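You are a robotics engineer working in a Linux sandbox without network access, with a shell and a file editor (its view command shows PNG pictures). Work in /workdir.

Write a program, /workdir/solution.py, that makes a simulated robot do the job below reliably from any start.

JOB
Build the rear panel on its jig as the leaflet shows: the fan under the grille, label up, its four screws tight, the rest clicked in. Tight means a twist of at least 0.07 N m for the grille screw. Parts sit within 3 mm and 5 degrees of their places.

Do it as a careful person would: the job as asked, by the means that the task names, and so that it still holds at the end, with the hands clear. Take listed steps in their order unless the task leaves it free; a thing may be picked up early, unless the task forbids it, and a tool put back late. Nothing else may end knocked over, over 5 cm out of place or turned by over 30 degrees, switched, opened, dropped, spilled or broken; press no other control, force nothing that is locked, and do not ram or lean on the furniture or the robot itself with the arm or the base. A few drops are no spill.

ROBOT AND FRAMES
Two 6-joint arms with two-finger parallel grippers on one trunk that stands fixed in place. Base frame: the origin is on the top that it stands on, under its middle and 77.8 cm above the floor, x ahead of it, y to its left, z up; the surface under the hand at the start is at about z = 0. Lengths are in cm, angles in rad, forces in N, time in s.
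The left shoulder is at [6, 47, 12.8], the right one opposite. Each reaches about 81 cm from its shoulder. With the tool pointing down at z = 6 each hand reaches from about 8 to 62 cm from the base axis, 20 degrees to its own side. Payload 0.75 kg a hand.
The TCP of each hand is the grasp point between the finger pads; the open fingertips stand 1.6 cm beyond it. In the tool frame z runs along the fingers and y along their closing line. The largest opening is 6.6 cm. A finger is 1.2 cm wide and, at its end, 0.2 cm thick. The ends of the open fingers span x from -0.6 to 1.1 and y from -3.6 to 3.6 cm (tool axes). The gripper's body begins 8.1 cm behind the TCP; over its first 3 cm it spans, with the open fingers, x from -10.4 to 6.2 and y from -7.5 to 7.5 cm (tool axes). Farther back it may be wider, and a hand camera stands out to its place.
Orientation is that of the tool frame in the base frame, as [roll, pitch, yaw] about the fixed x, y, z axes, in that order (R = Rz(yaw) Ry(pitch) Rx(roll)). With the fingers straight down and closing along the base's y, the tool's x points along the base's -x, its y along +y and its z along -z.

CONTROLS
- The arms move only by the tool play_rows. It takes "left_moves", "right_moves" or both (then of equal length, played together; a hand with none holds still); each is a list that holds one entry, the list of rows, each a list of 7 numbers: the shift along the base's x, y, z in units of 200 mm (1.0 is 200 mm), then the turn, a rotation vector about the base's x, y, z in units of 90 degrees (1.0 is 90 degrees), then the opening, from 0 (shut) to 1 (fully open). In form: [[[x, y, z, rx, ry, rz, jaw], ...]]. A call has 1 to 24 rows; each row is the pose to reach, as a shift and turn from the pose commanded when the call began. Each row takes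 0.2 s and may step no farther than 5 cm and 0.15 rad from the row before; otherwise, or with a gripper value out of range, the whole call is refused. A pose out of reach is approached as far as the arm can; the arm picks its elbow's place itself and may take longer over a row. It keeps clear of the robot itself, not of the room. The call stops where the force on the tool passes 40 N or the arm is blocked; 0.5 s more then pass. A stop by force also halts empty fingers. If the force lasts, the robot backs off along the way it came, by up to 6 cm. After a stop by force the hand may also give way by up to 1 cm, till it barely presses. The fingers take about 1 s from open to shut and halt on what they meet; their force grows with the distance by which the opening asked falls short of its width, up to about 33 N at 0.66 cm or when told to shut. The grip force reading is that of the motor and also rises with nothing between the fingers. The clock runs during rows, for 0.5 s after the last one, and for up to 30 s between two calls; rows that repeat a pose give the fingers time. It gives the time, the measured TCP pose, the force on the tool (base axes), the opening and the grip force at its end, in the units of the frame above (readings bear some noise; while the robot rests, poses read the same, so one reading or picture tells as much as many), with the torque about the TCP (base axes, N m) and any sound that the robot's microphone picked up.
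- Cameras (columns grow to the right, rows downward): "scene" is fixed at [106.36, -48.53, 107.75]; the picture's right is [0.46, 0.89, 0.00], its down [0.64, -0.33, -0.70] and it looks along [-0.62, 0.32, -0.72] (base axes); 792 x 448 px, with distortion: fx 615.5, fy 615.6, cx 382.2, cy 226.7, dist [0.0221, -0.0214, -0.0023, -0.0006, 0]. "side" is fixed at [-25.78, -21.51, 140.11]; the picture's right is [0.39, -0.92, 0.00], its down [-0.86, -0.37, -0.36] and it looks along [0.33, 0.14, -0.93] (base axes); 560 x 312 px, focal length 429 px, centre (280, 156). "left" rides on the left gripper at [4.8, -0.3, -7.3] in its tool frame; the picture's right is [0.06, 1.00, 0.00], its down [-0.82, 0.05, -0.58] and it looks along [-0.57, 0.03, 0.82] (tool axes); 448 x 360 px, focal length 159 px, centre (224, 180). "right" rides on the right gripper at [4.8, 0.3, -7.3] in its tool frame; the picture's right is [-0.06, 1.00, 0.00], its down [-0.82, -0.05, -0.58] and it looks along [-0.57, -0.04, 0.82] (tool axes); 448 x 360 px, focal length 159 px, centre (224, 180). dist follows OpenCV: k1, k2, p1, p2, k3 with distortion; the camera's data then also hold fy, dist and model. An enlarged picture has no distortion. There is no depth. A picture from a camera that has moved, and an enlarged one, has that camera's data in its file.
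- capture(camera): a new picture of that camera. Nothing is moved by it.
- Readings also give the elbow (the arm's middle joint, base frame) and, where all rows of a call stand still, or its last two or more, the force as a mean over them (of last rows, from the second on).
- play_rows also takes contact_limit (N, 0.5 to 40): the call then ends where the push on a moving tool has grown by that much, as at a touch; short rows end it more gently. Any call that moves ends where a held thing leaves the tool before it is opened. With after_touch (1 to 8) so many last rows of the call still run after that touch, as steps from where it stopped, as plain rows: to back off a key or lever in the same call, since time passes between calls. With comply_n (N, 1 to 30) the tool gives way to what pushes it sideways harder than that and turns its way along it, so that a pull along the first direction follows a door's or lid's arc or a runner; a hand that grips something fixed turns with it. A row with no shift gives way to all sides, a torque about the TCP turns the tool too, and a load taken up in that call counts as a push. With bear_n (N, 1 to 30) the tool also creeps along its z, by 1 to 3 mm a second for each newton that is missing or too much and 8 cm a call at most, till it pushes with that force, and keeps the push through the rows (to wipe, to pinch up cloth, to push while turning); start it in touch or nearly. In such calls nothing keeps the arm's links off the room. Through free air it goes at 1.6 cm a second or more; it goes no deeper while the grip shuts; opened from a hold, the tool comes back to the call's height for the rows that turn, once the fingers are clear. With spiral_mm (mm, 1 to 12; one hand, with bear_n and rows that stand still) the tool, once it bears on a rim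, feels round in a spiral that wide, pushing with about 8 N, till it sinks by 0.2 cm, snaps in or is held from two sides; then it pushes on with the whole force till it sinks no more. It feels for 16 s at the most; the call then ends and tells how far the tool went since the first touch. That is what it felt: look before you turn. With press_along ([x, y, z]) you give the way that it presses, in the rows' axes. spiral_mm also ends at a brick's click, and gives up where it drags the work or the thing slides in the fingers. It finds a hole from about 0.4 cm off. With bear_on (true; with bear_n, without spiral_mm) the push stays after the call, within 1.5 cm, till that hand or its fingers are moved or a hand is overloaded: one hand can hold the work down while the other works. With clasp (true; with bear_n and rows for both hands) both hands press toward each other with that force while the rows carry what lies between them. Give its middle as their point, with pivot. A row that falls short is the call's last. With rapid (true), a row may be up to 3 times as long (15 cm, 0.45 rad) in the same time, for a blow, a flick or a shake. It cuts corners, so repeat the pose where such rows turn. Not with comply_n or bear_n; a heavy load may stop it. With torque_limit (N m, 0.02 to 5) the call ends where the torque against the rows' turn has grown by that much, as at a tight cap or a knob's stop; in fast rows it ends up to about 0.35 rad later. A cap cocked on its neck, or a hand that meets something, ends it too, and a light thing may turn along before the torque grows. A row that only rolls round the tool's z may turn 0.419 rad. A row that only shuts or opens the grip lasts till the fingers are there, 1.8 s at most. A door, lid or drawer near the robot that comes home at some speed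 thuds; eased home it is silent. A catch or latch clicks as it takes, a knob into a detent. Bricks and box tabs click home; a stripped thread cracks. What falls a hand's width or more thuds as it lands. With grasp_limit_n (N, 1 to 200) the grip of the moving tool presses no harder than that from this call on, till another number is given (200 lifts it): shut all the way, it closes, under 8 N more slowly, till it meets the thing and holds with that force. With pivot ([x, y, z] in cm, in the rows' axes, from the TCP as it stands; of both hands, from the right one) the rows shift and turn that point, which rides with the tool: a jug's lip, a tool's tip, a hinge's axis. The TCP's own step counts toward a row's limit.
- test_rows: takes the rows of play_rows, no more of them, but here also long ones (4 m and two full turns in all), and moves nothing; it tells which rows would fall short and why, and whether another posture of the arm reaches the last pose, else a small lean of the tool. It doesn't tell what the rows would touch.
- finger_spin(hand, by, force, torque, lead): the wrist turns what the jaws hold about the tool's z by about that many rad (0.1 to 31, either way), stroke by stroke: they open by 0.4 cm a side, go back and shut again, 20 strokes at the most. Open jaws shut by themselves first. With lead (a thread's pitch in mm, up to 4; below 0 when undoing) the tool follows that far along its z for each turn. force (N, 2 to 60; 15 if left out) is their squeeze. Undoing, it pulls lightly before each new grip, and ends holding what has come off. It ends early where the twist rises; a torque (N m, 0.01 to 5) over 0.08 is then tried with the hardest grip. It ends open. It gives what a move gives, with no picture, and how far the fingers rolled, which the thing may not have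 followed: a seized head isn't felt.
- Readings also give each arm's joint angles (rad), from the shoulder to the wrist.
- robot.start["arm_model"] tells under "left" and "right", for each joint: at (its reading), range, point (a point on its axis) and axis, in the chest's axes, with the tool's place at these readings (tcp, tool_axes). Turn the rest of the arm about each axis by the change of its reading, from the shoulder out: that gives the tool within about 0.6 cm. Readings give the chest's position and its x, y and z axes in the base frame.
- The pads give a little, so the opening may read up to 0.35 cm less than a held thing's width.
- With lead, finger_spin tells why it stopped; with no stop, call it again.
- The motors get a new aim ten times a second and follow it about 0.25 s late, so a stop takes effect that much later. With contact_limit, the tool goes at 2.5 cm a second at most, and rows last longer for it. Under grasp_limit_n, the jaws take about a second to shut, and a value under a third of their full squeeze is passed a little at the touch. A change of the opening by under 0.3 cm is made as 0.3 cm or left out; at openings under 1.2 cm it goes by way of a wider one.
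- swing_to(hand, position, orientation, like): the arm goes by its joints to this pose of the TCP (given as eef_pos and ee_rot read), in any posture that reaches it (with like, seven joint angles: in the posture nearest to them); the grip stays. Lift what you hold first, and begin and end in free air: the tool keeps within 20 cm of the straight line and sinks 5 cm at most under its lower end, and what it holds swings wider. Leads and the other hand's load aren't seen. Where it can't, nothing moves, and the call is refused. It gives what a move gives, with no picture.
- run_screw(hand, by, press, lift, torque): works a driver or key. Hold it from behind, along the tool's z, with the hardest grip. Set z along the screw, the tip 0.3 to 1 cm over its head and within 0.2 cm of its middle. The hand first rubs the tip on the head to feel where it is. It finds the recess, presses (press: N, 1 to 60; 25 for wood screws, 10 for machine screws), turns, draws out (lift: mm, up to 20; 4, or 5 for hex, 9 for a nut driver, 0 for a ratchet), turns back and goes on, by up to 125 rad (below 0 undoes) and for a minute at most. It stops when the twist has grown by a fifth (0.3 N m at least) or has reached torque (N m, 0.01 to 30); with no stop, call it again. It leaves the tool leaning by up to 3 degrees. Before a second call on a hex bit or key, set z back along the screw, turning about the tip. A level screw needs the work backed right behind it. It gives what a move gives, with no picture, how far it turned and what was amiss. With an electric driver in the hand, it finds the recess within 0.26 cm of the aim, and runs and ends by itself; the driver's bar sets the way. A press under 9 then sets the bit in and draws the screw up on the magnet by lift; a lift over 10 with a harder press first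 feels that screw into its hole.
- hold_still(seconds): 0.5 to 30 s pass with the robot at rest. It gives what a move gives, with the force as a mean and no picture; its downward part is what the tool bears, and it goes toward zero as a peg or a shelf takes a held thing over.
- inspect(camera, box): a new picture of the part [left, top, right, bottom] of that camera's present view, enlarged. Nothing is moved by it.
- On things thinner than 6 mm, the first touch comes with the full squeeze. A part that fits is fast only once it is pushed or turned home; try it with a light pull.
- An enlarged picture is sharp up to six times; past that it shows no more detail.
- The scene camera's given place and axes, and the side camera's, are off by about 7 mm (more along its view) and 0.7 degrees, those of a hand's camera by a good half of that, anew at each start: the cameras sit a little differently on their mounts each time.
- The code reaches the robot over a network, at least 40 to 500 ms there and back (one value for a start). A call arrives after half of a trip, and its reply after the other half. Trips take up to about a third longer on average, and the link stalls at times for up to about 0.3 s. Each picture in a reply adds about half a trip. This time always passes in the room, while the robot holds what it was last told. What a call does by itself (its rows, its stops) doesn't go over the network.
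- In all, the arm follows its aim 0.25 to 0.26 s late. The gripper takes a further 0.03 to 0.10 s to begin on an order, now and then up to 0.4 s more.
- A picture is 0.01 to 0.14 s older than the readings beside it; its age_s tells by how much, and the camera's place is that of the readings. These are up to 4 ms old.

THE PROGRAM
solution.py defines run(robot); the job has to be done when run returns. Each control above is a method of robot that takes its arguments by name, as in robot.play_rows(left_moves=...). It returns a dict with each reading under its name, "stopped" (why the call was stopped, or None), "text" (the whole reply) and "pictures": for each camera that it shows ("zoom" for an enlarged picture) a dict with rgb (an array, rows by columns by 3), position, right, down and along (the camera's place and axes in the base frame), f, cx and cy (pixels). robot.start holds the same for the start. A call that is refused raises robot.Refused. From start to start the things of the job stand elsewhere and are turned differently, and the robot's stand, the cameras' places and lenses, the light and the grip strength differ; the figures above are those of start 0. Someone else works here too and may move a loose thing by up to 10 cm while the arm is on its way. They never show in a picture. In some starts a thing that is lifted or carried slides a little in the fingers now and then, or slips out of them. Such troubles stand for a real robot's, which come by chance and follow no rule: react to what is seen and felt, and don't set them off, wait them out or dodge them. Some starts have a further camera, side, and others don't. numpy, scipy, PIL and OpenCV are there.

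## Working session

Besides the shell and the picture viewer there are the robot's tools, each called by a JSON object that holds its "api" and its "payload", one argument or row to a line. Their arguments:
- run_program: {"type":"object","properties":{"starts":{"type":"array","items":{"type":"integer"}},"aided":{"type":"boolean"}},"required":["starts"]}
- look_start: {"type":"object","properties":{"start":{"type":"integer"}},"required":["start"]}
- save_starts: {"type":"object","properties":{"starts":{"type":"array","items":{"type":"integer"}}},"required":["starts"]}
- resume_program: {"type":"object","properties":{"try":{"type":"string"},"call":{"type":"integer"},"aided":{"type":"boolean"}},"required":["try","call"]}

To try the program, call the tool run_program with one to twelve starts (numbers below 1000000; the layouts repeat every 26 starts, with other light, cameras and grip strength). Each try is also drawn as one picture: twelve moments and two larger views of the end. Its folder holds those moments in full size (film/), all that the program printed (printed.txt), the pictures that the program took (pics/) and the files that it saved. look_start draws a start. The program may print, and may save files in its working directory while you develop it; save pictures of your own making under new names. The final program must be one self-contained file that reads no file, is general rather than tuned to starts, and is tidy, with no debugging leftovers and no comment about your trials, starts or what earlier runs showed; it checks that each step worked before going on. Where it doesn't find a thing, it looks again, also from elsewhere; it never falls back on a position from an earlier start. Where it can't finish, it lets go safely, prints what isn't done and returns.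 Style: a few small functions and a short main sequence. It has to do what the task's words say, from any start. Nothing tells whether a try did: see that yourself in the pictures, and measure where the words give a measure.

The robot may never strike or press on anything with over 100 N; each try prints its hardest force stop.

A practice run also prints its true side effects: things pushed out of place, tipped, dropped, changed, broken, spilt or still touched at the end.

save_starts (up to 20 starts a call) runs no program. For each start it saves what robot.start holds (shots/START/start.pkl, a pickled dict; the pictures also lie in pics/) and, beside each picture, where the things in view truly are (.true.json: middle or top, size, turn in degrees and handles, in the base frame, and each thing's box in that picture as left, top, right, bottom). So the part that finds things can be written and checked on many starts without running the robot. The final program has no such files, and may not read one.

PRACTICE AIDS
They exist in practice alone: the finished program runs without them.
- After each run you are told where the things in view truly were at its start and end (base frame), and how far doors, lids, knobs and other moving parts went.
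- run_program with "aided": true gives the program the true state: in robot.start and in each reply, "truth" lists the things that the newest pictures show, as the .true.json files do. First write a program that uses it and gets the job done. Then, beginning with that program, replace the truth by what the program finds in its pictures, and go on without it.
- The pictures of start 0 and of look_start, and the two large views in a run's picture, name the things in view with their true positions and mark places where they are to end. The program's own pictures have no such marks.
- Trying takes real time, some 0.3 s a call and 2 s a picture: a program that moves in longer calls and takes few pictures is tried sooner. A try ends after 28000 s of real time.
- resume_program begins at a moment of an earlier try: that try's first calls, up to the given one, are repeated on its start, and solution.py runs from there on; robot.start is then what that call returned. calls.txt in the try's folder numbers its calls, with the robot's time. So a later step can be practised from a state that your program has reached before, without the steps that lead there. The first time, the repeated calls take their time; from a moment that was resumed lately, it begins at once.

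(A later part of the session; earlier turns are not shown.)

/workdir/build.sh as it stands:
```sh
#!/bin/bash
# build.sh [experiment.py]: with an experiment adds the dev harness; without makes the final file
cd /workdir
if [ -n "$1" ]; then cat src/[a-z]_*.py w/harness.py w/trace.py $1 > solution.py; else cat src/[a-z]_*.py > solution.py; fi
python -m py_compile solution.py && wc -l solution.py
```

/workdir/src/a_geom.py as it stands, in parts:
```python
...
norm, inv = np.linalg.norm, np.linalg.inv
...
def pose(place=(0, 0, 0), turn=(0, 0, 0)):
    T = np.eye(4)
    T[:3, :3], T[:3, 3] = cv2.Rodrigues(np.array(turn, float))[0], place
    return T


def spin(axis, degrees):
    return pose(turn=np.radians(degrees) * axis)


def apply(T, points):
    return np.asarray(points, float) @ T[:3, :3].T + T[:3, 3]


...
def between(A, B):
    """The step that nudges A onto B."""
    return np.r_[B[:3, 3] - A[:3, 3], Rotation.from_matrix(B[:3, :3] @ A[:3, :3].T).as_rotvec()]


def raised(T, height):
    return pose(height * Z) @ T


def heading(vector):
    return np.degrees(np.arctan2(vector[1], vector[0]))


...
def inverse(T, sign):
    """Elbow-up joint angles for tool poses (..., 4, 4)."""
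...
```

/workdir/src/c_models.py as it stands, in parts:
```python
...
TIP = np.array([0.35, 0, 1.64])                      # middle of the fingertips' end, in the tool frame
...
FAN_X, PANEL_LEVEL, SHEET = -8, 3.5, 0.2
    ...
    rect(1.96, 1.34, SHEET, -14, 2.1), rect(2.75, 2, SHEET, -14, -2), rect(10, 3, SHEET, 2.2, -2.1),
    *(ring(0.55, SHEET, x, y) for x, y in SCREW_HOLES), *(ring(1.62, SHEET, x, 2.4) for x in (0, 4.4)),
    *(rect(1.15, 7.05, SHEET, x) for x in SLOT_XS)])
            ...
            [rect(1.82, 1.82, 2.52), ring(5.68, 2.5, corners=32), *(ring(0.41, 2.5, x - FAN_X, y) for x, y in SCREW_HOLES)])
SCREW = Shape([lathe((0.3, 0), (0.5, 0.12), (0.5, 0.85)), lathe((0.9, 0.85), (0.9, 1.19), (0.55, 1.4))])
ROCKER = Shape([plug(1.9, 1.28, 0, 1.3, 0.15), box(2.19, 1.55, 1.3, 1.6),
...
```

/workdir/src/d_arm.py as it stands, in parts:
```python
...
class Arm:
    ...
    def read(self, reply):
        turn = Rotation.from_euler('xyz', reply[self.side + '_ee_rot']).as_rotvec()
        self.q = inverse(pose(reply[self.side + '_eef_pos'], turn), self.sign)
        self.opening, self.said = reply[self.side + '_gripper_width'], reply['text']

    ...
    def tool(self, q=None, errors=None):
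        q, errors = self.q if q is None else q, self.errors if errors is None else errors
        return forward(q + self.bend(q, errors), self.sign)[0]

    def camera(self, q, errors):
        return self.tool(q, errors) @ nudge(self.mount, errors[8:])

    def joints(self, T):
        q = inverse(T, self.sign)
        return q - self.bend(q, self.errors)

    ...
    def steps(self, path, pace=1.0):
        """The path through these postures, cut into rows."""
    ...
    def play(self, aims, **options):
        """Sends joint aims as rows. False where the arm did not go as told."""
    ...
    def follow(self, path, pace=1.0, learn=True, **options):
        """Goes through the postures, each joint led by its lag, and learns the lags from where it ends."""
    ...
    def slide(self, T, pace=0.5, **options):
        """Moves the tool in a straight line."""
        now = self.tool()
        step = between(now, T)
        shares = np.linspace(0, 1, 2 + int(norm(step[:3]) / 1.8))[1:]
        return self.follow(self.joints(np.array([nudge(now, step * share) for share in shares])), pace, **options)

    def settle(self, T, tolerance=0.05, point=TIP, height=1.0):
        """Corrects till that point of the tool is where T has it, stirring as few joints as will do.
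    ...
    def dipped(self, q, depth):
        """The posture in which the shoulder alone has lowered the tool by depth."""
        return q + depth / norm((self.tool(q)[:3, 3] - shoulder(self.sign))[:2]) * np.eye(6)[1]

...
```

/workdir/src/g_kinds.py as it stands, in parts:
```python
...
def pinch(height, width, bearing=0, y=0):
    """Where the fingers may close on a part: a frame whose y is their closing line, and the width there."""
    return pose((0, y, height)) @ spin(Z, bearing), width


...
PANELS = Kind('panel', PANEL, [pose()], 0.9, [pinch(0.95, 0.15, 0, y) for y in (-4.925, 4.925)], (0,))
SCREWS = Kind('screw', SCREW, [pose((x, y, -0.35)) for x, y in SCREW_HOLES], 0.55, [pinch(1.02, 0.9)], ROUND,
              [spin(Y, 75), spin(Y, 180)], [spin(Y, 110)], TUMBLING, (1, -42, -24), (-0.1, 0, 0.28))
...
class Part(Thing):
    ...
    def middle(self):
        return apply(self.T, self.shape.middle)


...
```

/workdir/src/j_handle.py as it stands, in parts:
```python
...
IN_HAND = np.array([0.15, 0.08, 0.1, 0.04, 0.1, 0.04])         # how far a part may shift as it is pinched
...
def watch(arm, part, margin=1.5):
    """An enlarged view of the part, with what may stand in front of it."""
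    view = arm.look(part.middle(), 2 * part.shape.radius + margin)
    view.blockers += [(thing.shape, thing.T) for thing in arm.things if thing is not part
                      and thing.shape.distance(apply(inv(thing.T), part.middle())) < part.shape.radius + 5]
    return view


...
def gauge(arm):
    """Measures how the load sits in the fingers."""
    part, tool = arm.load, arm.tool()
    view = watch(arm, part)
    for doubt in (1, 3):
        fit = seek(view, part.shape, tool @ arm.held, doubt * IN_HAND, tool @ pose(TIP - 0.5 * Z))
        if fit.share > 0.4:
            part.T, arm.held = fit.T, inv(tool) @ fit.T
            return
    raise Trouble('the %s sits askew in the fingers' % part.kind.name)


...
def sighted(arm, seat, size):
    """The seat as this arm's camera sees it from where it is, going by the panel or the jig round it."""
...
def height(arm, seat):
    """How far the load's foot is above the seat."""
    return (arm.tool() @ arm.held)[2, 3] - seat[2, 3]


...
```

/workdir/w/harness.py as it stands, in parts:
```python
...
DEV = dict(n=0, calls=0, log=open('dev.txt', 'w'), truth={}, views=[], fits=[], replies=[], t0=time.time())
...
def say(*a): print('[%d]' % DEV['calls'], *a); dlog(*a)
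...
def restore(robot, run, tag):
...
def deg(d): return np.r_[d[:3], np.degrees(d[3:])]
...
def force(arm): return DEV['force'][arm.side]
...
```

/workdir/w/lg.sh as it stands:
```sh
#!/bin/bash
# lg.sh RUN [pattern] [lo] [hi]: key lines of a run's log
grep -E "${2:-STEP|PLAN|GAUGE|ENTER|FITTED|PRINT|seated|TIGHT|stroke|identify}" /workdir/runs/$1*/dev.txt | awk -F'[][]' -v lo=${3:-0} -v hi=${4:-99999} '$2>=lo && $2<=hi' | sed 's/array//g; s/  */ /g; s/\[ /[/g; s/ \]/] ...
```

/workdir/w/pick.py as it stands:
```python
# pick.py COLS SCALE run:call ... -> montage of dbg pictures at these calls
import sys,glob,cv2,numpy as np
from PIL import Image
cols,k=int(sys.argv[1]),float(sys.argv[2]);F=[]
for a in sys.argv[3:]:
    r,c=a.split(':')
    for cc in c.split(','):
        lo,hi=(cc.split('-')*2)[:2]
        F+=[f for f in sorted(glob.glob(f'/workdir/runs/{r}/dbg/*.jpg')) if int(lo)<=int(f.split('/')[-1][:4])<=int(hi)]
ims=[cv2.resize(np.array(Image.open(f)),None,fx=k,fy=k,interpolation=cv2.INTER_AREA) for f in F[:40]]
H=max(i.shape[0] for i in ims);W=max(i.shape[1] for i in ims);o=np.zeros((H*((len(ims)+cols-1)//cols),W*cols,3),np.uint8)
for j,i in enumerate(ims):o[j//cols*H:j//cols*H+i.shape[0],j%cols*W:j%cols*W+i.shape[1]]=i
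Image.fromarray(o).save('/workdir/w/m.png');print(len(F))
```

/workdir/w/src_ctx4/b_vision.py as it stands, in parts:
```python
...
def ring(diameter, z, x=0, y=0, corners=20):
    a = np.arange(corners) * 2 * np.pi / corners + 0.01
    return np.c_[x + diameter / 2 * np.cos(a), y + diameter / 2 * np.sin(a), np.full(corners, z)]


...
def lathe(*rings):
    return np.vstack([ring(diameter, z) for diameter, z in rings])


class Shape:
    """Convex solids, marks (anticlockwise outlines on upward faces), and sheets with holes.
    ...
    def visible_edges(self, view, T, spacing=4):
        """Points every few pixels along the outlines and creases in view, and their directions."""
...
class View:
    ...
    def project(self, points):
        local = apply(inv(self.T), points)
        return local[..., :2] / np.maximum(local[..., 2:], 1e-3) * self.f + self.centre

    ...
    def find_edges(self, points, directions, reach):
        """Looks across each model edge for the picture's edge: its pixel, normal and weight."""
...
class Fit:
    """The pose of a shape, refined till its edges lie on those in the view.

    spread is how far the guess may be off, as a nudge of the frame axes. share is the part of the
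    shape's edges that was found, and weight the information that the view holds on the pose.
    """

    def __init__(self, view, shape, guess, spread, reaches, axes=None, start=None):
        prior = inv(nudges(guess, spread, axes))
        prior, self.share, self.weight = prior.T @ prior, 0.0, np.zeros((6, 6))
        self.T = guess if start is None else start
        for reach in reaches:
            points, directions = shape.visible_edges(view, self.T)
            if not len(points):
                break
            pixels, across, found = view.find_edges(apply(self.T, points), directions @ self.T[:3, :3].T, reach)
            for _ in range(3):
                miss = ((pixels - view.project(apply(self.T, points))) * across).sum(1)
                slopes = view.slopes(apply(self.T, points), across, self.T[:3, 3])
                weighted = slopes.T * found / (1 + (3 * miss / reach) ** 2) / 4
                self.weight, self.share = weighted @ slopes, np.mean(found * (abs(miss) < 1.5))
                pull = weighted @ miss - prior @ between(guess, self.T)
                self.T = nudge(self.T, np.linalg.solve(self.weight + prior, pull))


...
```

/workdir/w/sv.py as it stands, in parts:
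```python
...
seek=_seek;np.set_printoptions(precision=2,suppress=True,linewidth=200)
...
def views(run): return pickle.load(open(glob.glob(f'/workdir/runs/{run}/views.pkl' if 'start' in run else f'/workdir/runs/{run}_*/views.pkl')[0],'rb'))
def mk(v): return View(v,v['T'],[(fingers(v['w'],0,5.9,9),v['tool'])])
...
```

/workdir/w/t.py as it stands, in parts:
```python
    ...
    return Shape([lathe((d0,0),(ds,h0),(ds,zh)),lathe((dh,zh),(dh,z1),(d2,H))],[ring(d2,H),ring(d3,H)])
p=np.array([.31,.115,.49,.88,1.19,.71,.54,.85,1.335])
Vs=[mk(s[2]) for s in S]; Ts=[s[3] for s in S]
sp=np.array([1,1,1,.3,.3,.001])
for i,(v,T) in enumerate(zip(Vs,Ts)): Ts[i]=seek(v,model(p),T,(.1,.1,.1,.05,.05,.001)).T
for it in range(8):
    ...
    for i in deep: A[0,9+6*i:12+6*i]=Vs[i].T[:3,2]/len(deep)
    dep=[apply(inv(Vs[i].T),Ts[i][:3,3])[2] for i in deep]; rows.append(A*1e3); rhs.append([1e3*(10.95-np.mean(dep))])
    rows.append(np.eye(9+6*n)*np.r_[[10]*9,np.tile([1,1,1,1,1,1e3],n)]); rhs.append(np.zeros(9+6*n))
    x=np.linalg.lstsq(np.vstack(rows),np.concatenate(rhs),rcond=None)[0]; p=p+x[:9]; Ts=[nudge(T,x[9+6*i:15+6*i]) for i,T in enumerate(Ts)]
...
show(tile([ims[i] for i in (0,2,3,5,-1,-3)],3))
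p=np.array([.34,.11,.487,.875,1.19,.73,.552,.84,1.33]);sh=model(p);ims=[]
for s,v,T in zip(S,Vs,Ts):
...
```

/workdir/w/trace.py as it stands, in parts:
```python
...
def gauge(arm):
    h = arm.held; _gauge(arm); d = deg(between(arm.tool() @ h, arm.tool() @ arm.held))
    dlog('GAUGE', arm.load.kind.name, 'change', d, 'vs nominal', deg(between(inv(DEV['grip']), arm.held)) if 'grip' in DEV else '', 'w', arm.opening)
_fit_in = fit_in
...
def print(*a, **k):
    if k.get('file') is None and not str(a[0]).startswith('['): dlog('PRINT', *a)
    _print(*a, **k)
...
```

View /workdir/w/m.png

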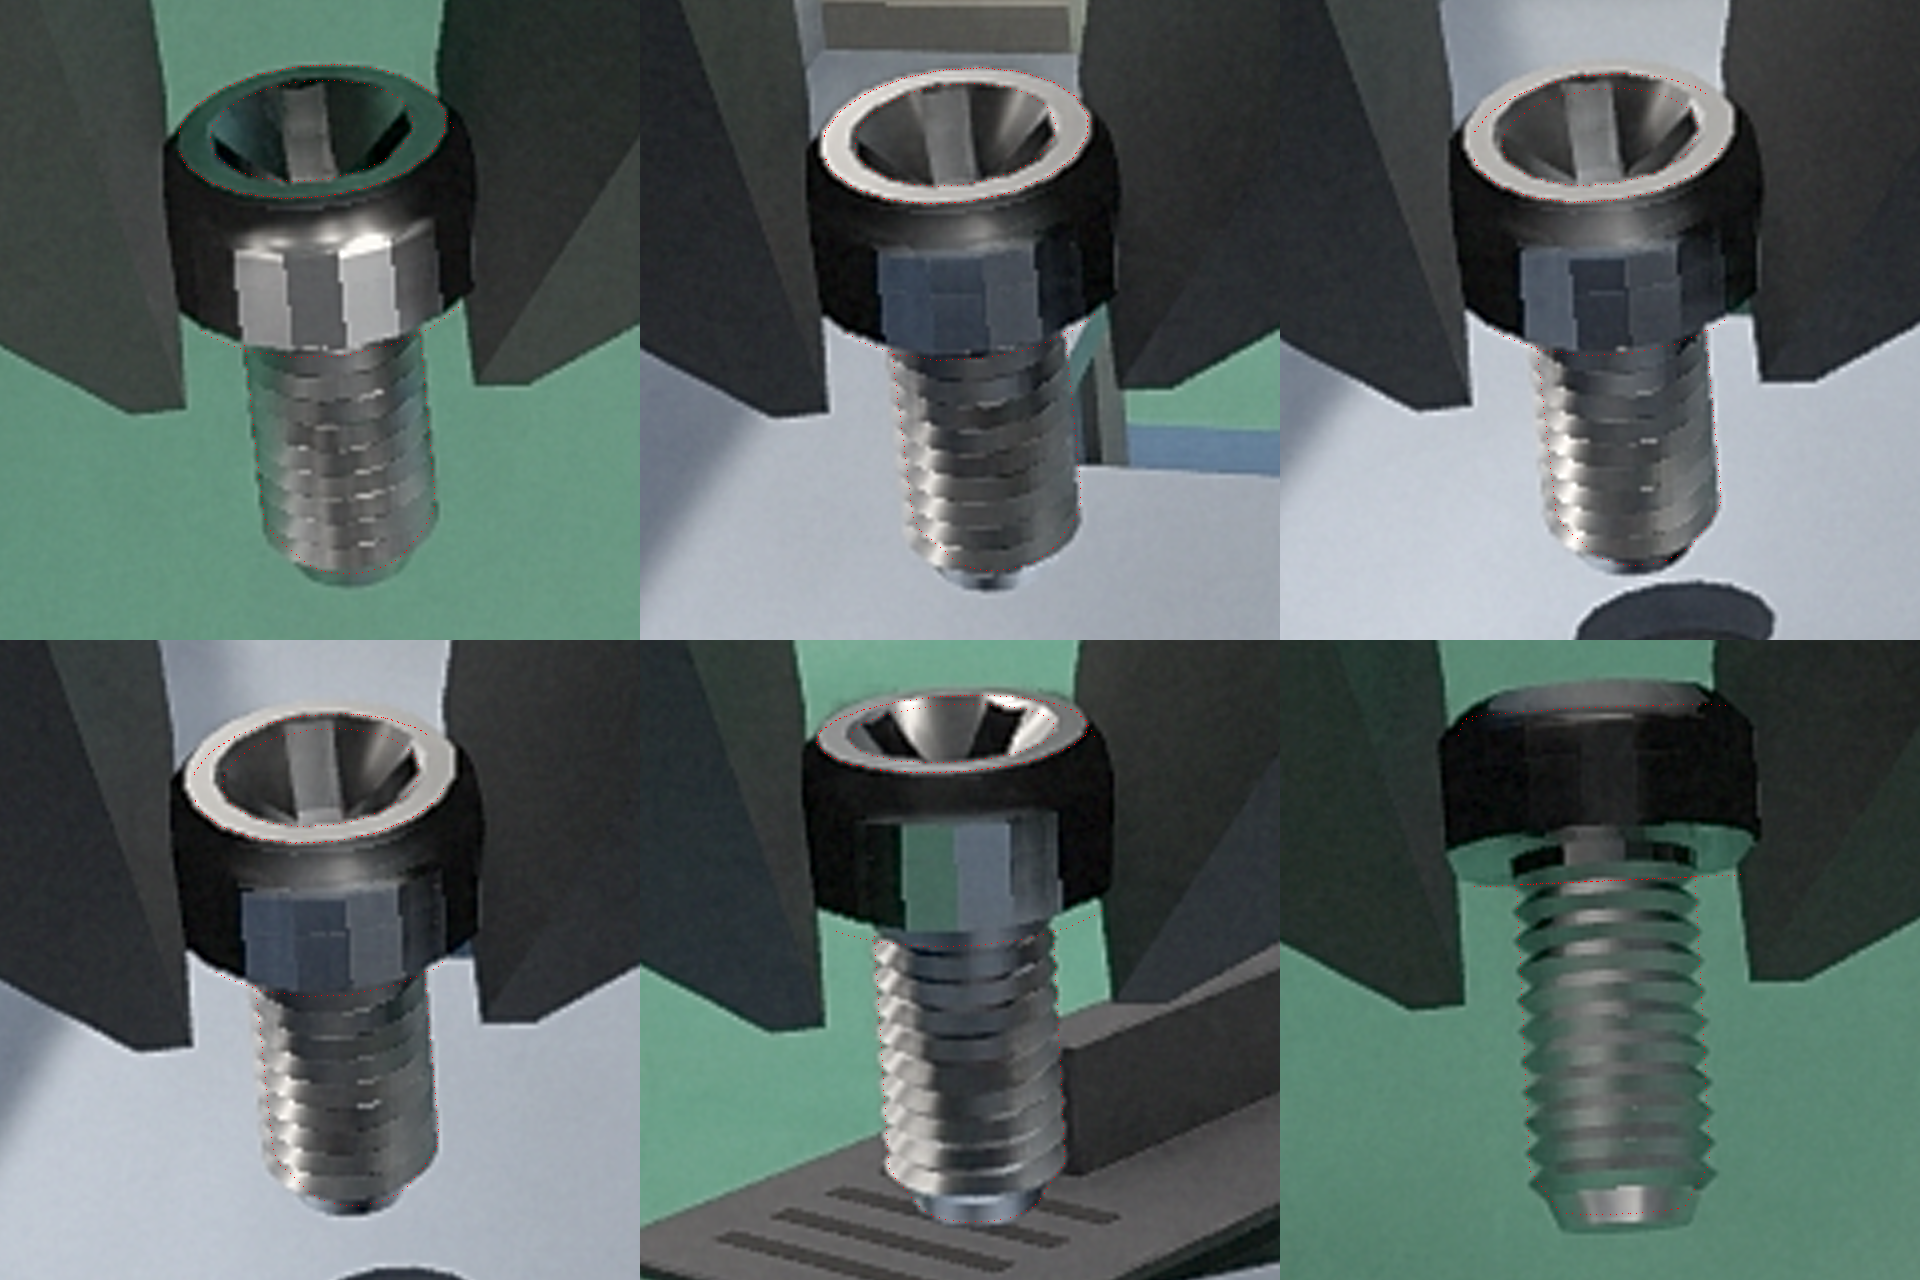

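```bash
cd /workdir && python - <<'EOF'
s=open('w/t.py').read()
s=s.replace("p=np.array([.31,.115,.49,.88,1.19,.71,.54,.85,1.335])","p=np.array([.35,.17,.495,1.,1.3,.72,.545,.85,1.4])").replace("rows.append(A*1e3); rhs.append([1e3*(10.95-np.mean(dep))])","")
s=s.replace("np.r_[[10]*9,","np.r_[[10,10,10,10,1e4,10,10,1e4,1e4],").replace("p=np.array([.34,.11,.487,.875,1.19,.73,.552,.84,1.33]);","")
s=s.replace("(.1,.1,.1,.05,.05,.001)","(.1,.1,.1,.08,.08,.001)")
open('w/t.py','w').write(s)
EOF
python w/t.py
```

```text
[0.317, 0.161, 0.493, 0.984, 1.3, 0.726, 0.551, 0.85, 1.4] [11.04 11.04 11.14 11.09 11.14 11.1  11.12]
[0.296, 0.157, 0.492, 0.979, 1.3, 0.728, 0.554, 0.85, 1.4] [11.01 11.03 11.17 11.05 11.17 11.09 11.15]
[0.282, 0.157, 0.493, 0.976, 1.3, 0.73, 0.556, 0.85, 1.4] [11.   11.02 11.17 11.01 11.18 11.08 11.14]
[0.269, 0.158, 0.493, 0.975, 1.3, 0.73, 0.557, 0.85, 1.4] [11.   11.02 11.18 10.99 11.19 11.08 11.15]
[0.26, 0.158, 0.493, 0.976, 1.3, 0.731, 0.557, 0.85, 1.4] [11.   11.02 11.18 10.97 11.17 11.06 11.14]
[0.254, 0.159, 0.493, 0.975, 1.3, 0.731, 0.558, 0.85, 1.4] [11.   11.01 11.17 10.96 11.16 11.05 11.13]
[0.248, 0.159, 0.493, 0.975, 1.3, 0.731, 0.558, 0.85, 1.4] [11.   11.02 11.16 10.96 11.16 11.05 11.13]
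[0.244, 0.154, 0.493, 0.975, 1.3, 0.731, 0.558, 0.85, 1.4] [11.01 11.02 11.15 10.96 11.15 11.05 11.12]
057 296 0.95 [-0.49 -2.08 10.72] [0.03 0.97 0.23] [0.01 0.01 0.04]
057 299 0.96 [-0.49 -2.07 10.73] [ 0.02 -0.14  0.99] [0.01 0.04 0.02]
057 303 0.92 [-0.5  -2.07 10.75] [ 0.03 -0.13  0.99] [0.01 0.04 0.02]
057 320 0.82 [-0.5  -2.13 11.06] [ 0.07 -0.12  0.99] [0.02 0.06 0.03]
057 331 0.83 [-0.5  -2.13 11.06] [ 0.03 -0.03  1.  ] [0.02 0.05 0.03]
057 342 0.81 [-0.5  -2.13 11.1 ] [ 0.04 -0.04  1.  ] [0.02 0.05 0.03]
057 353 0.82 [-0.49 -2.12 11.07] [ 0.04 -0.03  1.  ] [0.02 0.06 0.03]
057 379 0.81 [-0.49 -2.13 11.13] [ 0.02 -0.04  1.  ] [0.02 0.05 0.03]
057 396 0.82 [-0.49 -2.13 11.09] [ 0.03 -0.04  1.  ] [0.02 0.05 0.03]
057 413 0.84 [-0.49 -2.13 11.12] [ 0.02 -0.06  1.  ] [0.02 0.05 0.03]
055 314 0.67 [-0.44 -2.11  9.98] [0.89 0.39 0.21] [0.02 0.01 0.05]
055 336 0.92 [-0.45 -2.12 10.57] [0.02 0.99 0.16] [0.01 0.01 0.05]
055 340 0.89 [-0.45 -2.15 10.68] [-0.03 -0.08  1.  ] [0.02 0.05 0.01]
057 296 0.95 [-0.5  -2.08 10.74] [-0.49 -2.08 10.72] [0.03 0.97 0.23]
057 299 0.84 [-0.51 -2.14 11.01] [-0.49 -2.08 10.78] [ 0.01 -0.14  0.99]
057 303 0.80 [-0.52 -2.14 11.06] [-0.51 -2.08 10.87] [ 0.02 -0.13  0.99]
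057 320 0.82 [-0.5  -2.13 11.11] [-0.5  -2.13 11.09] [ 0.07 -0.12  0.99]
057 331 0.84 [-0.5  -2.13 11.1 ] [-0.5  -2.13 11.08] [ 0.03 -0.03  1.  ]
057 342 0.82 [-0.5  -2.13 11.1 ] [-0.5  -2.12 11.09] [ 0.04 -0.04  1.  ]
057 353 0.83 [-0.49 -2.13 11.09] [-0.49 -2.12 11.08] [ 0.04 -0.03  1.  ]
057 379 0.82 [-0.49 -2.13 11.12] [-0.49 -2.13 11.11] [ 0.02 -0.04  1.  ]
057 396 0.84 [-0.49 -2.13 11.09] [-0.49 -2.13 11.08] [ 0.03 -0.04  1.  ]
057 413 0.82 [-0.49 -2.13 11.13] [-0.49 -2.13 11.11] [ 0.02 -0.06  1.  ]
055 314 0.65 [-0.44 -2.11 10.01] [-0.45 -2.2  10.28] [0.81 0.37 0.45]
055 336 0.88 [-0.45 -2.12 10.58] [-0.45 -2.12 10.57] [0.02 0.99 0.16]
055 340 0.88 [-0.45 -2.15 10.69] [-0.45 -2.15 10.69] [-0.03 -0.08  1.  ]
```

```bash
cd /workdir && cat > w/t.py <<'EOF'
exec(open('/workdir/w/sv.py').read())
S=[]
for run in ('057_start0','055_start0'):
    V=views(run); Fs=pickle.load(open(f'/workdir/runs/{run}/fits.pkl','rb'))
    for f in Fs:
        v=V[f['view']]
        if f['shape']=='screw' and f['share']>.5 and v['call'] in (296,299,303,316,320,329,331,342,353,377,379,396,413,336,340,343): S.append((run,v['call'],v,f['T']))
def model(p):
    d0,h0,ds,zh,z1,d2,d3,dh,H=p
    return Shape([lathe((d0,0),(ds,h0),(ds,zh)),lathe((dh,zh),(dh,z1),(d2,H))],[ring(d2,H),ring(d3,H)])
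sh=model([.3,.155,.493,.975,1.3,.73,.557,.85,1.4])
def snug(v,T):
    P,D=sh.visible_edges(v,T,2); px,ac,w=v.find_edges(apply(T,P),D@T[:3,:3].T,2); m=((px-v.project(apply(T,P)))*ac).sum(1); return np.mean(w/(1+(m/.6)**2))
for s in S:
    v=mk(s[2]); ax=s[2]['tool']@pose(TIP-.5*Z); f=seek(v,sh,s[3],IN_HAND,ax); out=[]
    head=apply(f.T,(0,0,1.15)); line=(head-v.T[:3,3]); line/=norm(line); d0=apply(inv(v.T),head)[2]
    for d in np.arange(9.9,10.65,.1):
        G=pose(line*(d-d0))@f.T; A=pose(apply(G,(0,0,1.15)))@pose(turn=Rotation.from_matrix((s[2]['tool']@spin(Y,-26))[:3,:3]).as_rotvec())
        g=seek(v,sh,G,(.03,.03,.001,.02,.06,.02),A); out.append('%.2f/%.2f'%(snug(v,g.T),g.share))
    print(s[0][:3],s[1],'%.2f'%d0,*out)
EOF
python w/t.py
```

```text
057 296 10.32 0.50/0.80 0.57/0.87 0.64/0.91 0.74/0.94 0.78/0.96 0.72/0.94 0.60/0.93 0.58/0.86
057 299 10.60 0.56/0.78 0.63/0.83 0.70/0.89 0.79/0.94 0.82/0.96 0.73/0.96 0.55/0.90 0.60/0.79
057 303 10.68 0.55/0.77 0.58/0.81 0.62/0.86 0.67/0.93 0.73/0.92 0.67/0.93 0.64/0.92 0.56/0.73
057 316 10.60 0.40/0.72 0.43/0.71 0.61/0.81 0.71/0.85 0.73/0.84 0.62/0.82 0.58/0.78 0.60/0.81
057 320 10.69 0.46/0.64 0.52/0.76 0.60/0.82 0.68/0.83 0.71/0.85 0.64/0.86 0.59/0.76 0.55/0.79
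057 329 10.57 0.41/0.70 0.44/0.70 0.47/0.70 0.51/0.73 0.69/0.79 0.58/0.77 0.57/0.76 0.55/0.78
057 331 10.67 0.47/0.69 0.54/0.77 0.61/0.83 0.71/0.83 0.73/0.86 0.64/0.84 0.56/0.76 0.59/0.80
057 340 10.53 0.41/0.69 0.45/0.70 0.47/0.72 0.52/0.72 0.56/0.77 0.58/0.76 0.56/0.76 0.55/0.77
057 342 10.70 0.39/0.61 0.52/0.71 0.59/0.79 0.68/0.81 0.71/0.85 0.64/0.86 0.52/0.76 0.53/0.74
057 353 10.68 0.47/0.68 0.53/0.77 0.62/0.77 0.69/0.80 0.60/0.77 0.62/0.83 0.52/0.74 0.54/0.77
057 377 10.53 0.40/0.69 0.44/0.70 0.48/0.72 0.52/0.73 0.55/0.76 0.56/0.77 0.55/0.75 0.54/0.74
057 379 10.69 0.50/0.68 0.52/0.78 0.58/0.82 0.67/0.83 0.71/0.89 0.65/0.89 0.54/0.71 0.56/0.76
057 396 10.68 0.49/0.70 0.54/0.78 0.61/0.82 0.71/0.87 0.75/0.87 0.64/0.86 0.56/0.75 0.59/0.79
057 413 10.69 0.49/0.64 0.51/0.77 0.57/0.83 0.65/0.86 0.70/0.89 0.66/0.85 0.53/0.75 0.57/0.76
055 336 10.39 0.47/0.67 0.51/0.72 0.57/0.81 0.64/0.89 0.73/0.91 0.79/0.90 0.69/0.89 0.59/0.83
055 340 10.50 0.47/0.71 0.46/0.77 0.49/0.77 0.52/0.84 0.57/0.88 0.64/0.86 0.68/0.88 0.69/0.87
055 343 10.53 0.45/0.67 0.45/0.74 0.47/0.72 0.51/0.81 0.57/0.83 0.63/0.83 0.67/0.83 0.66/0.87
```

```bash
cd /workdir
python - <<'EOF'
import re
def sub(f,a,b):
    s=open(f).read(); assert a in s,(f,a); open(f,'w').write(s.replace(a,b))
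sub('src/c_models.py',"SCREW = Shape([lathe((0.3, 0), (0.5, 0.12), (0.5, 0.85)), lathe((0.9, 0.85), (0.9, 1.19), (0.55, 1.4))])",
"SCREW = Shape([lathe((0.3, 0), (0.493, 0.155), (0.493, 0.975)), lathe((0.85, 0.975), (0.85, 1.3), (0.73, 1.4))],\n              [ring(0.73, 1.4), ring(0.557, 1.4)])")
sub('src/c_models.py',"ring(0.55, SHEET, x, y)","ring(0.59, SHEET, x, y)")
sub('src/g_kinds.py',"[pinch(1.02, 0.9)]","[pinch(1.13, 0.85)]")
sub('src/b_vision.py',"""    spread is how far the guess may be off, as a nudge of the frame axes. share is the part of the
    shape's edges that was found, and weight the information that the view holds on the pose.""",
"""    spread is how far the guess may be off, as a nudge of the frame axes. share is the part of the shape's
    edges that was found, snug the part that fits closely, and weight what the view tells of the pose.""")
sub('src/b_vision.py',"prior, self.share, self.weight = prior.T @ prior, 0.0, np.zeros((6, 6))","prior, self.share, self.snug, self.weight = prior.T @ prior, 0.0, 0.0, np.zeros((6, 6))")
sub('src/b_vision.py',"""                pull = weighted""","""                self.snug = np.mean(found / (1 + (miss / 0.6) ** 2))
                pull = weighted""")
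sub('src/j_handle.py',"""    part, tool = arm.load, arm.tool()
    view = watch(arm, part)
    for doubt in (1, 3):
        fit = seek(view, part.shape, tool @ arm.held, doubt * IN_HAND, tool @ pose(TIP - 0.5 * Z))
        if fit.share > 0.4:
""","""    part, tool = arm.load, arm.tool()
    view, axes = watch(arm, part), tool @ pose(TIP - 0.5 * Z)
    for spread in (IN_HAND, 3 * IN_HAND):
        T = seek(view, part.shape, part.T, spread, axes).T
        line = apply(T, part.shape.middle) - view.T[:3, 3]
        fit = max((Fit(view, part.shape, part.T, spread, (3, 2, 2), axes, pose(share * line) @ T)
                   for share in np.linspace(-0.04, 0.04, 7)), key=lambda fit: fit.snug)
        if fit.share > 0.4:
""")
sub('w/trace.py',"'w', arm.opening)","'w', arm.opening, 'depth %.2f' % apply(inv(arm.camera(arm.q, arm.errors)), arm.load.middle())[2])")
EOF
cat > exp/p3.py <<'EOF'
def experiment(robot):
    arms, things, jig = restore(robot, '057_start0', 'h'); arm = next(a for a in arms if a.load); seat = DEV['more']['seat']; gauge(arm)
    F = spin(Z, heading(seat[:3, 3] - arm.camera(arm.q, arm.errors)[:3, 3]))
    for off in ((0, 0), (.08, 0), (-.08, 0), (0, .08), (0, -.08), (.16, 0), (-.16, 0), (.24, 0), (0, 0)):
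        aim = sighted(arm, seat, 7); rel = lambda: (deg(between(aim, arm.tool() @ arm.held)).reshape(2, 3) @ F[:3, :3]).ravel()[:3].round(2)
        goal = pose(F[:3, :3] @ (*off, .35)) @ aim
        arm.settle(arm.tool(arm.dipped(arm.joints(goal @ inv(arm.held)), -.35)), .04, arm.held[:3, 3], .3); out = [rel()]
        arm.follow([arm.dipped(arm.q, .6)], learn=False); out.append(rel())
        for d in range(3):
            if height(arm, aim) < .08: break
            arm.play(arm.steps([inverse(arm.aim, arm.sign), arm.dipped(inverse(arm.aim, arm.sign), .4)], .05)); out.append(rel())
        gauge(arm); say(off, *out, '->', rel(), force(arm))
        arm.slide(raised(arm.tool(), 1.3 - height(arm, aim)), learn=False); gauge(arm)
EOF
./build.sh exp/p3.py
```

```text
1564 solution.py
```

{"api": "resume_program", "payload": {
  "try": "057_start0",
  "call": 303,
  "aided": true
}}

```text
start 0: the program ran to its end; ended at 819 s after 113 calls; force stops 0; side effects: rp screw2 is still touched; picture: runs/058_start0/film.png
truly, at the start (base frame, cm): exhaust fan middle [15.1, -4.4, 1.3], turned -85.0 degrees; rear panel middle [40.4, 1.8, 0.8], turned -90.0 degrees; grille screw middle [32.8, -8.6, 0.7], turned 41.0 degrees; grille screw middle [26.7, -5.8, 1.4], turned -34.0 degrees; grille screw middle [36.3, -19.0, 0.4], turned 0.0 degrees; power inlet middle [33.5, 45.3, 1.3], turned 176.0 degrees; snap-in rocker middle [25.5, 34.8, 0.8], turned -49.0 degrees; port blank middle [33.0, 25.5, 0.9], turned -155.0 degrees; grommet middle [22.8, -46.9, 0.7], turned 113.0 degrees; grommet middle [14.6, -30.0, 0.7], turned 161.0 degrees; slot blank middle [49.0, 23.5, 0.9], turned -67.0 degrees; slot blank middle [40.6, 37.5, 0.9], turned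 177.0 degrees; slot blank middle [21.9, 27.4, 0.9], turned -115.0 degrees; slot blank middle [17.6, 15.4, 0.9], turned -177.0 degrees; cross screwdriver middle [34.5, -28.6, 10.1], turned -90.0 degrees; rear panel leaflet middle [59.3, -2.6, 13.3], turned -89.0 degrees
truly, at the end (base frame, cm): exhaust fan middle [25.8, 6.0, 2.3], turned -90.0 degrees; rear panel middle [25.8, -2.0, 4.3], turned -90.0 degrees; grille screw middle [23.3, 8.5, 4.9], turned -68.0 degrees; grille screw middle [36.3, -19.0, 0.4], turned 0.0 degrees; power inlet middle [33.5, 45.3, 1.3], turned 176.0 degrees; snap-in rocker middle [25.5, 34.8, 0.8], turned -49.0 degrees; port blank middle [33.0, 25.5, 0.9], turned -155.0 degrees; grommet middle [22.8, -46.9, 0.7], turned 113.0 degrees; grommet middle [14.6, -30.0, 0.7], turned 161.0 degrees; slot blank middle [49.0, 23.5, 0.9], turned -67.0 degrees; slot blank middle [40.6, 37.5, 0.9], turned 177.0 degrees; slot blank middle [21.9, 27.4, 0.9], turned -115.0 degrees; slot blank middle [17.6, 15.4, 0.9], turned -177.0 degrees; exhaust fan rotor middle [25.8, 6.0, 2.2], turned to -0.7 degrees (shut 0.0, open 360.0); rear panel leaflet middle [59.3, -2.6, 13.3], turned -89.0 degrees; cross screwdriver middle [34.5, -28.6, 10.1], turned -90.0 degrees
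truly, parts that move: exhaust fan rotor turns from 0 (shut) to 360 (open) degrees: 0 at the start, -0.7 to 0.1 on the way, -0.7 at the end; way bar (green end pushed in: it drives in; red: o slides from -5 (shut) to 5 (open) mm: 5 at the start, 5 to 5 on the way, 5 at the end
[318] (0, 0) [ 0.15 -0.09  0.71] [ 0.1  -0.02  0.18] [ 0.12 -0.   -0.01] -> [ 0.06 -0.    0.04] [-2.2, -2.2, 2.8]
[328] (0.08, 0) [ 0.12 -0.01  0.66] [ 0.08 -0.04  0.45] [ 0.11 -0.03  0.45] [ 0.12 -0.04  0.44] [ 0.15 -0.06  0.42] -> [ 0.1  -0.02  0.46] [-3.0, -10.6, 11.0]
[337] (-0.08, 0) [-0.04 -0.07  0.63] [-0.13 -0.02  0.21] [-0.08 -0.02  0.05] -> [-0.08 -0.02  0.05] [-4.7, -10.7, 3.5]
[347] (0, 0.08) [0.02 0.02 0.63] [-0.02  0.03  0.12] [-0.02  0.03  0.11] [-0.01  0.03  0.11] [-0.    0.03  0.11] -> [-0.02  0.02  0.11] [-2.4, -9.3, 8.9]
[361] (0, -0.08) [ 0.04 -0.11  0.73] [ 0.08 -0.19  0.68] [ 0.12 -0.2   0.67] [ 0.28 -0.25  0.66] [ 0.33 -0.27  0.65] -> [ 0.23 -0.22  0.68] [-1.8, -6.3, 10.7]
[372] (0.16, 0) [ 0.21 -0.    0.67] [ 0.21 -0.01  0.61] [ 0.26 -0.02  0.61] [ 0.33 -0.06  0.6 ] [ 0.37 -0.07  0.6 ] -> [ 0.34 -0.06  0.61] [-4.0, -8.8, 10.9]
[385] (-0.16, 0) [-0.09 -0.02  0.76] [-0.06 -0.08  0.5 ] [-0.03 -0.09  0.49] [-0.01 -0.1   0.48] [ 0.01 -0.03  0.07] -> [ 0.01 -0.03  0.09] [-2.8, -7.7, 6.1]
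[399] (0.24, 0) [ 0.29 -0.01  0.68] [ 0.34 -0.11  0.71] [ 0.38 -0.12  0.71] [ 0.39 -0.12  0.71] [ 0.42 -0.14  0.69] -> [ 0.38 -0.13  0.7 ] [0.6, -0.3, 13.9]
[414] (0, 0) [ 0.07 -0.04  0.66] [-0.02 -0.01  0.34] [-0.04 -0.    0.04] -> [-0.05  0.01  0.06] [-5.1, -12.7, 3.7]
real 109 s, 416 calls
```

```bash
cd /workdir && W=150 w/lg.sh 058 'follow want' 303 318;  W=150 w/lg.sh 058 'follow want' 349 360; w/lg.sh 058 GAUGE | awk '{print $1,$NF}' | tr '\n' ' '; python w/pick.py 4 1 058_start0:318,328,337,347,361,372,385,414
```

```text
[306] follow want [29, 59, -139, -187, 127, 187] miss [-1, -1, -3, 3, 1, -3] aim-q [3, -4, -15, 0, 4, 0] tip miss [0.05 0.06 0.15]
[307] follow want [0, -2, 0, 0, -3, 0] miss [1, -3, 2, 1, -2, 2] aim-q [2, -45, -3, 1, -8, 2] tip miss [-0.05 0.02 0.11]
[308] follow want [0, 0, 0, 3, 0, -2] miss [-1, 1, 1, -2, 2, 4] aim-q [1, -23, -5, 0, 0, 3] tip miss [0.02 -0.08 -0.08]
[309] follow want [0, 0, 0, -4, 3, 7] miss [0, 1, -1, -3, 3, 5] aim-q [2, -23, -7, -5, 6, 8] tip miss [0. -0.05 -0.03]
[310] follow want [0, 0, 0, -3, 2, 5] miss [1, 0, 0, 3, -8, 0] aim-q [2, -24, -6, -1, -3, 5] tip miss [0.05 0.16 0.06]
[311] follow want [0, 0, 0, 4, -7, -2] miss [-1, 0, 0, 6, 6, -3] aim-q [0, -24, -6, 7, -2, -2] tip miss [-0.08 -0.05 0.04]
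[312] follow want [0, 0, 0, 3, 4, 0] miss [0, 0, -2, -1, 3, 1] aim-q [1, -24, -8, 3, 5, 3] tip miss [0.01 -0.01 0.06]
[313] follow want [0, -1, 0, 0, 0, 0] miss [0, 0, -2, 4, 1, -2] aim-q [1, -43, -8, 5, 0, 0] tip miss [-0.02 0.07 0.11]
[314] follow want [0, -2, 0, 2, 0, 0] miss [0, -2, 2, 3, -3, 1] aim-q [2, -46, -3, 6, -4, 3] tip miss [-0.03 0.04 0.08]
[315] follow want [0, 0, 0, 3, -1, 0] miss [0, 0, 1, -4, 4, 3] aim-q [2, -25, -5, 1, 0, 5] tip miss [-0.03 -0.11 -0.05]
[316] follow want [0, 10, 0, 0, 0, 0] miss [-1, 3, -2, 2, 3, 0] aim-q [0, -2, -8, 3, 4, 2] tip miss [0.01 -0.01 -0.07]
[351] follow want [16, 39, -83, -66, 73, 63] miss [2, -2, 4, -6, -4, 8] aim-q [4, -6, -11, -3, 0, 10] tip miss [-0.03 -0.01 -0.02]
[352] follow want [0, 0, 0, 4, 0, 0] miss [-1, -1, 4, 3, -4, -3] aim-q [1, -25, -4, 6, -4, -1] tip miss [-0.02 -0.01 -0.05]
[353] follow want [0, 2, 0, 0, 0, 0] miss [0, 0, -1, 0, 1, -1] aim-q [1, -5, -9, 3, 0, 1] tip miss [-0. 0.02 0.04]
[354] follow want [0, 0, 0, 2, 0, -4] miss [0, 0, -1, 0, -2, -3] aim-q [1, -24, -9, 4, -2, -4] tip miss [0.03 0.05 0.01]
[355] follow want [0, 0, 0, 0, -3, -3] miss [0, 0, 1, 1, -3, -4] aim-q [1, -24, -7, 3, -6, -6] tip miss [0.03 0.04 -0.01]
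[356] follow want [0, 0, 0, 0, -2, -3] miss [0, -2, 4, 0, -5, -4] aim-q [1, -26, -3, 3, -10, -8] tip miss [0.01 0. -0.04]
[357] follow want [0, 10, 0, 0, 0, 0] miss [0, 10, -2, 1, 6, 0] aim-q [1, 5, -9, 4, 3, -1] tip miss [-0.1 -0.14 -0.54]
[304] 10.69 [318] 10.60 [320] 10.53 [328] 10.47 [330] 10.48 [337] 10.48 [339] 10.51 [347] 10.50 [349] 10.52 [361] 10.48 [363] 10.51 [372] 10.49 [374] 10.49 [385] 10.48 [387] 10.50 [399] 10.46 [401] 10.49 [414] 10.47 [416] 10.51 8
```

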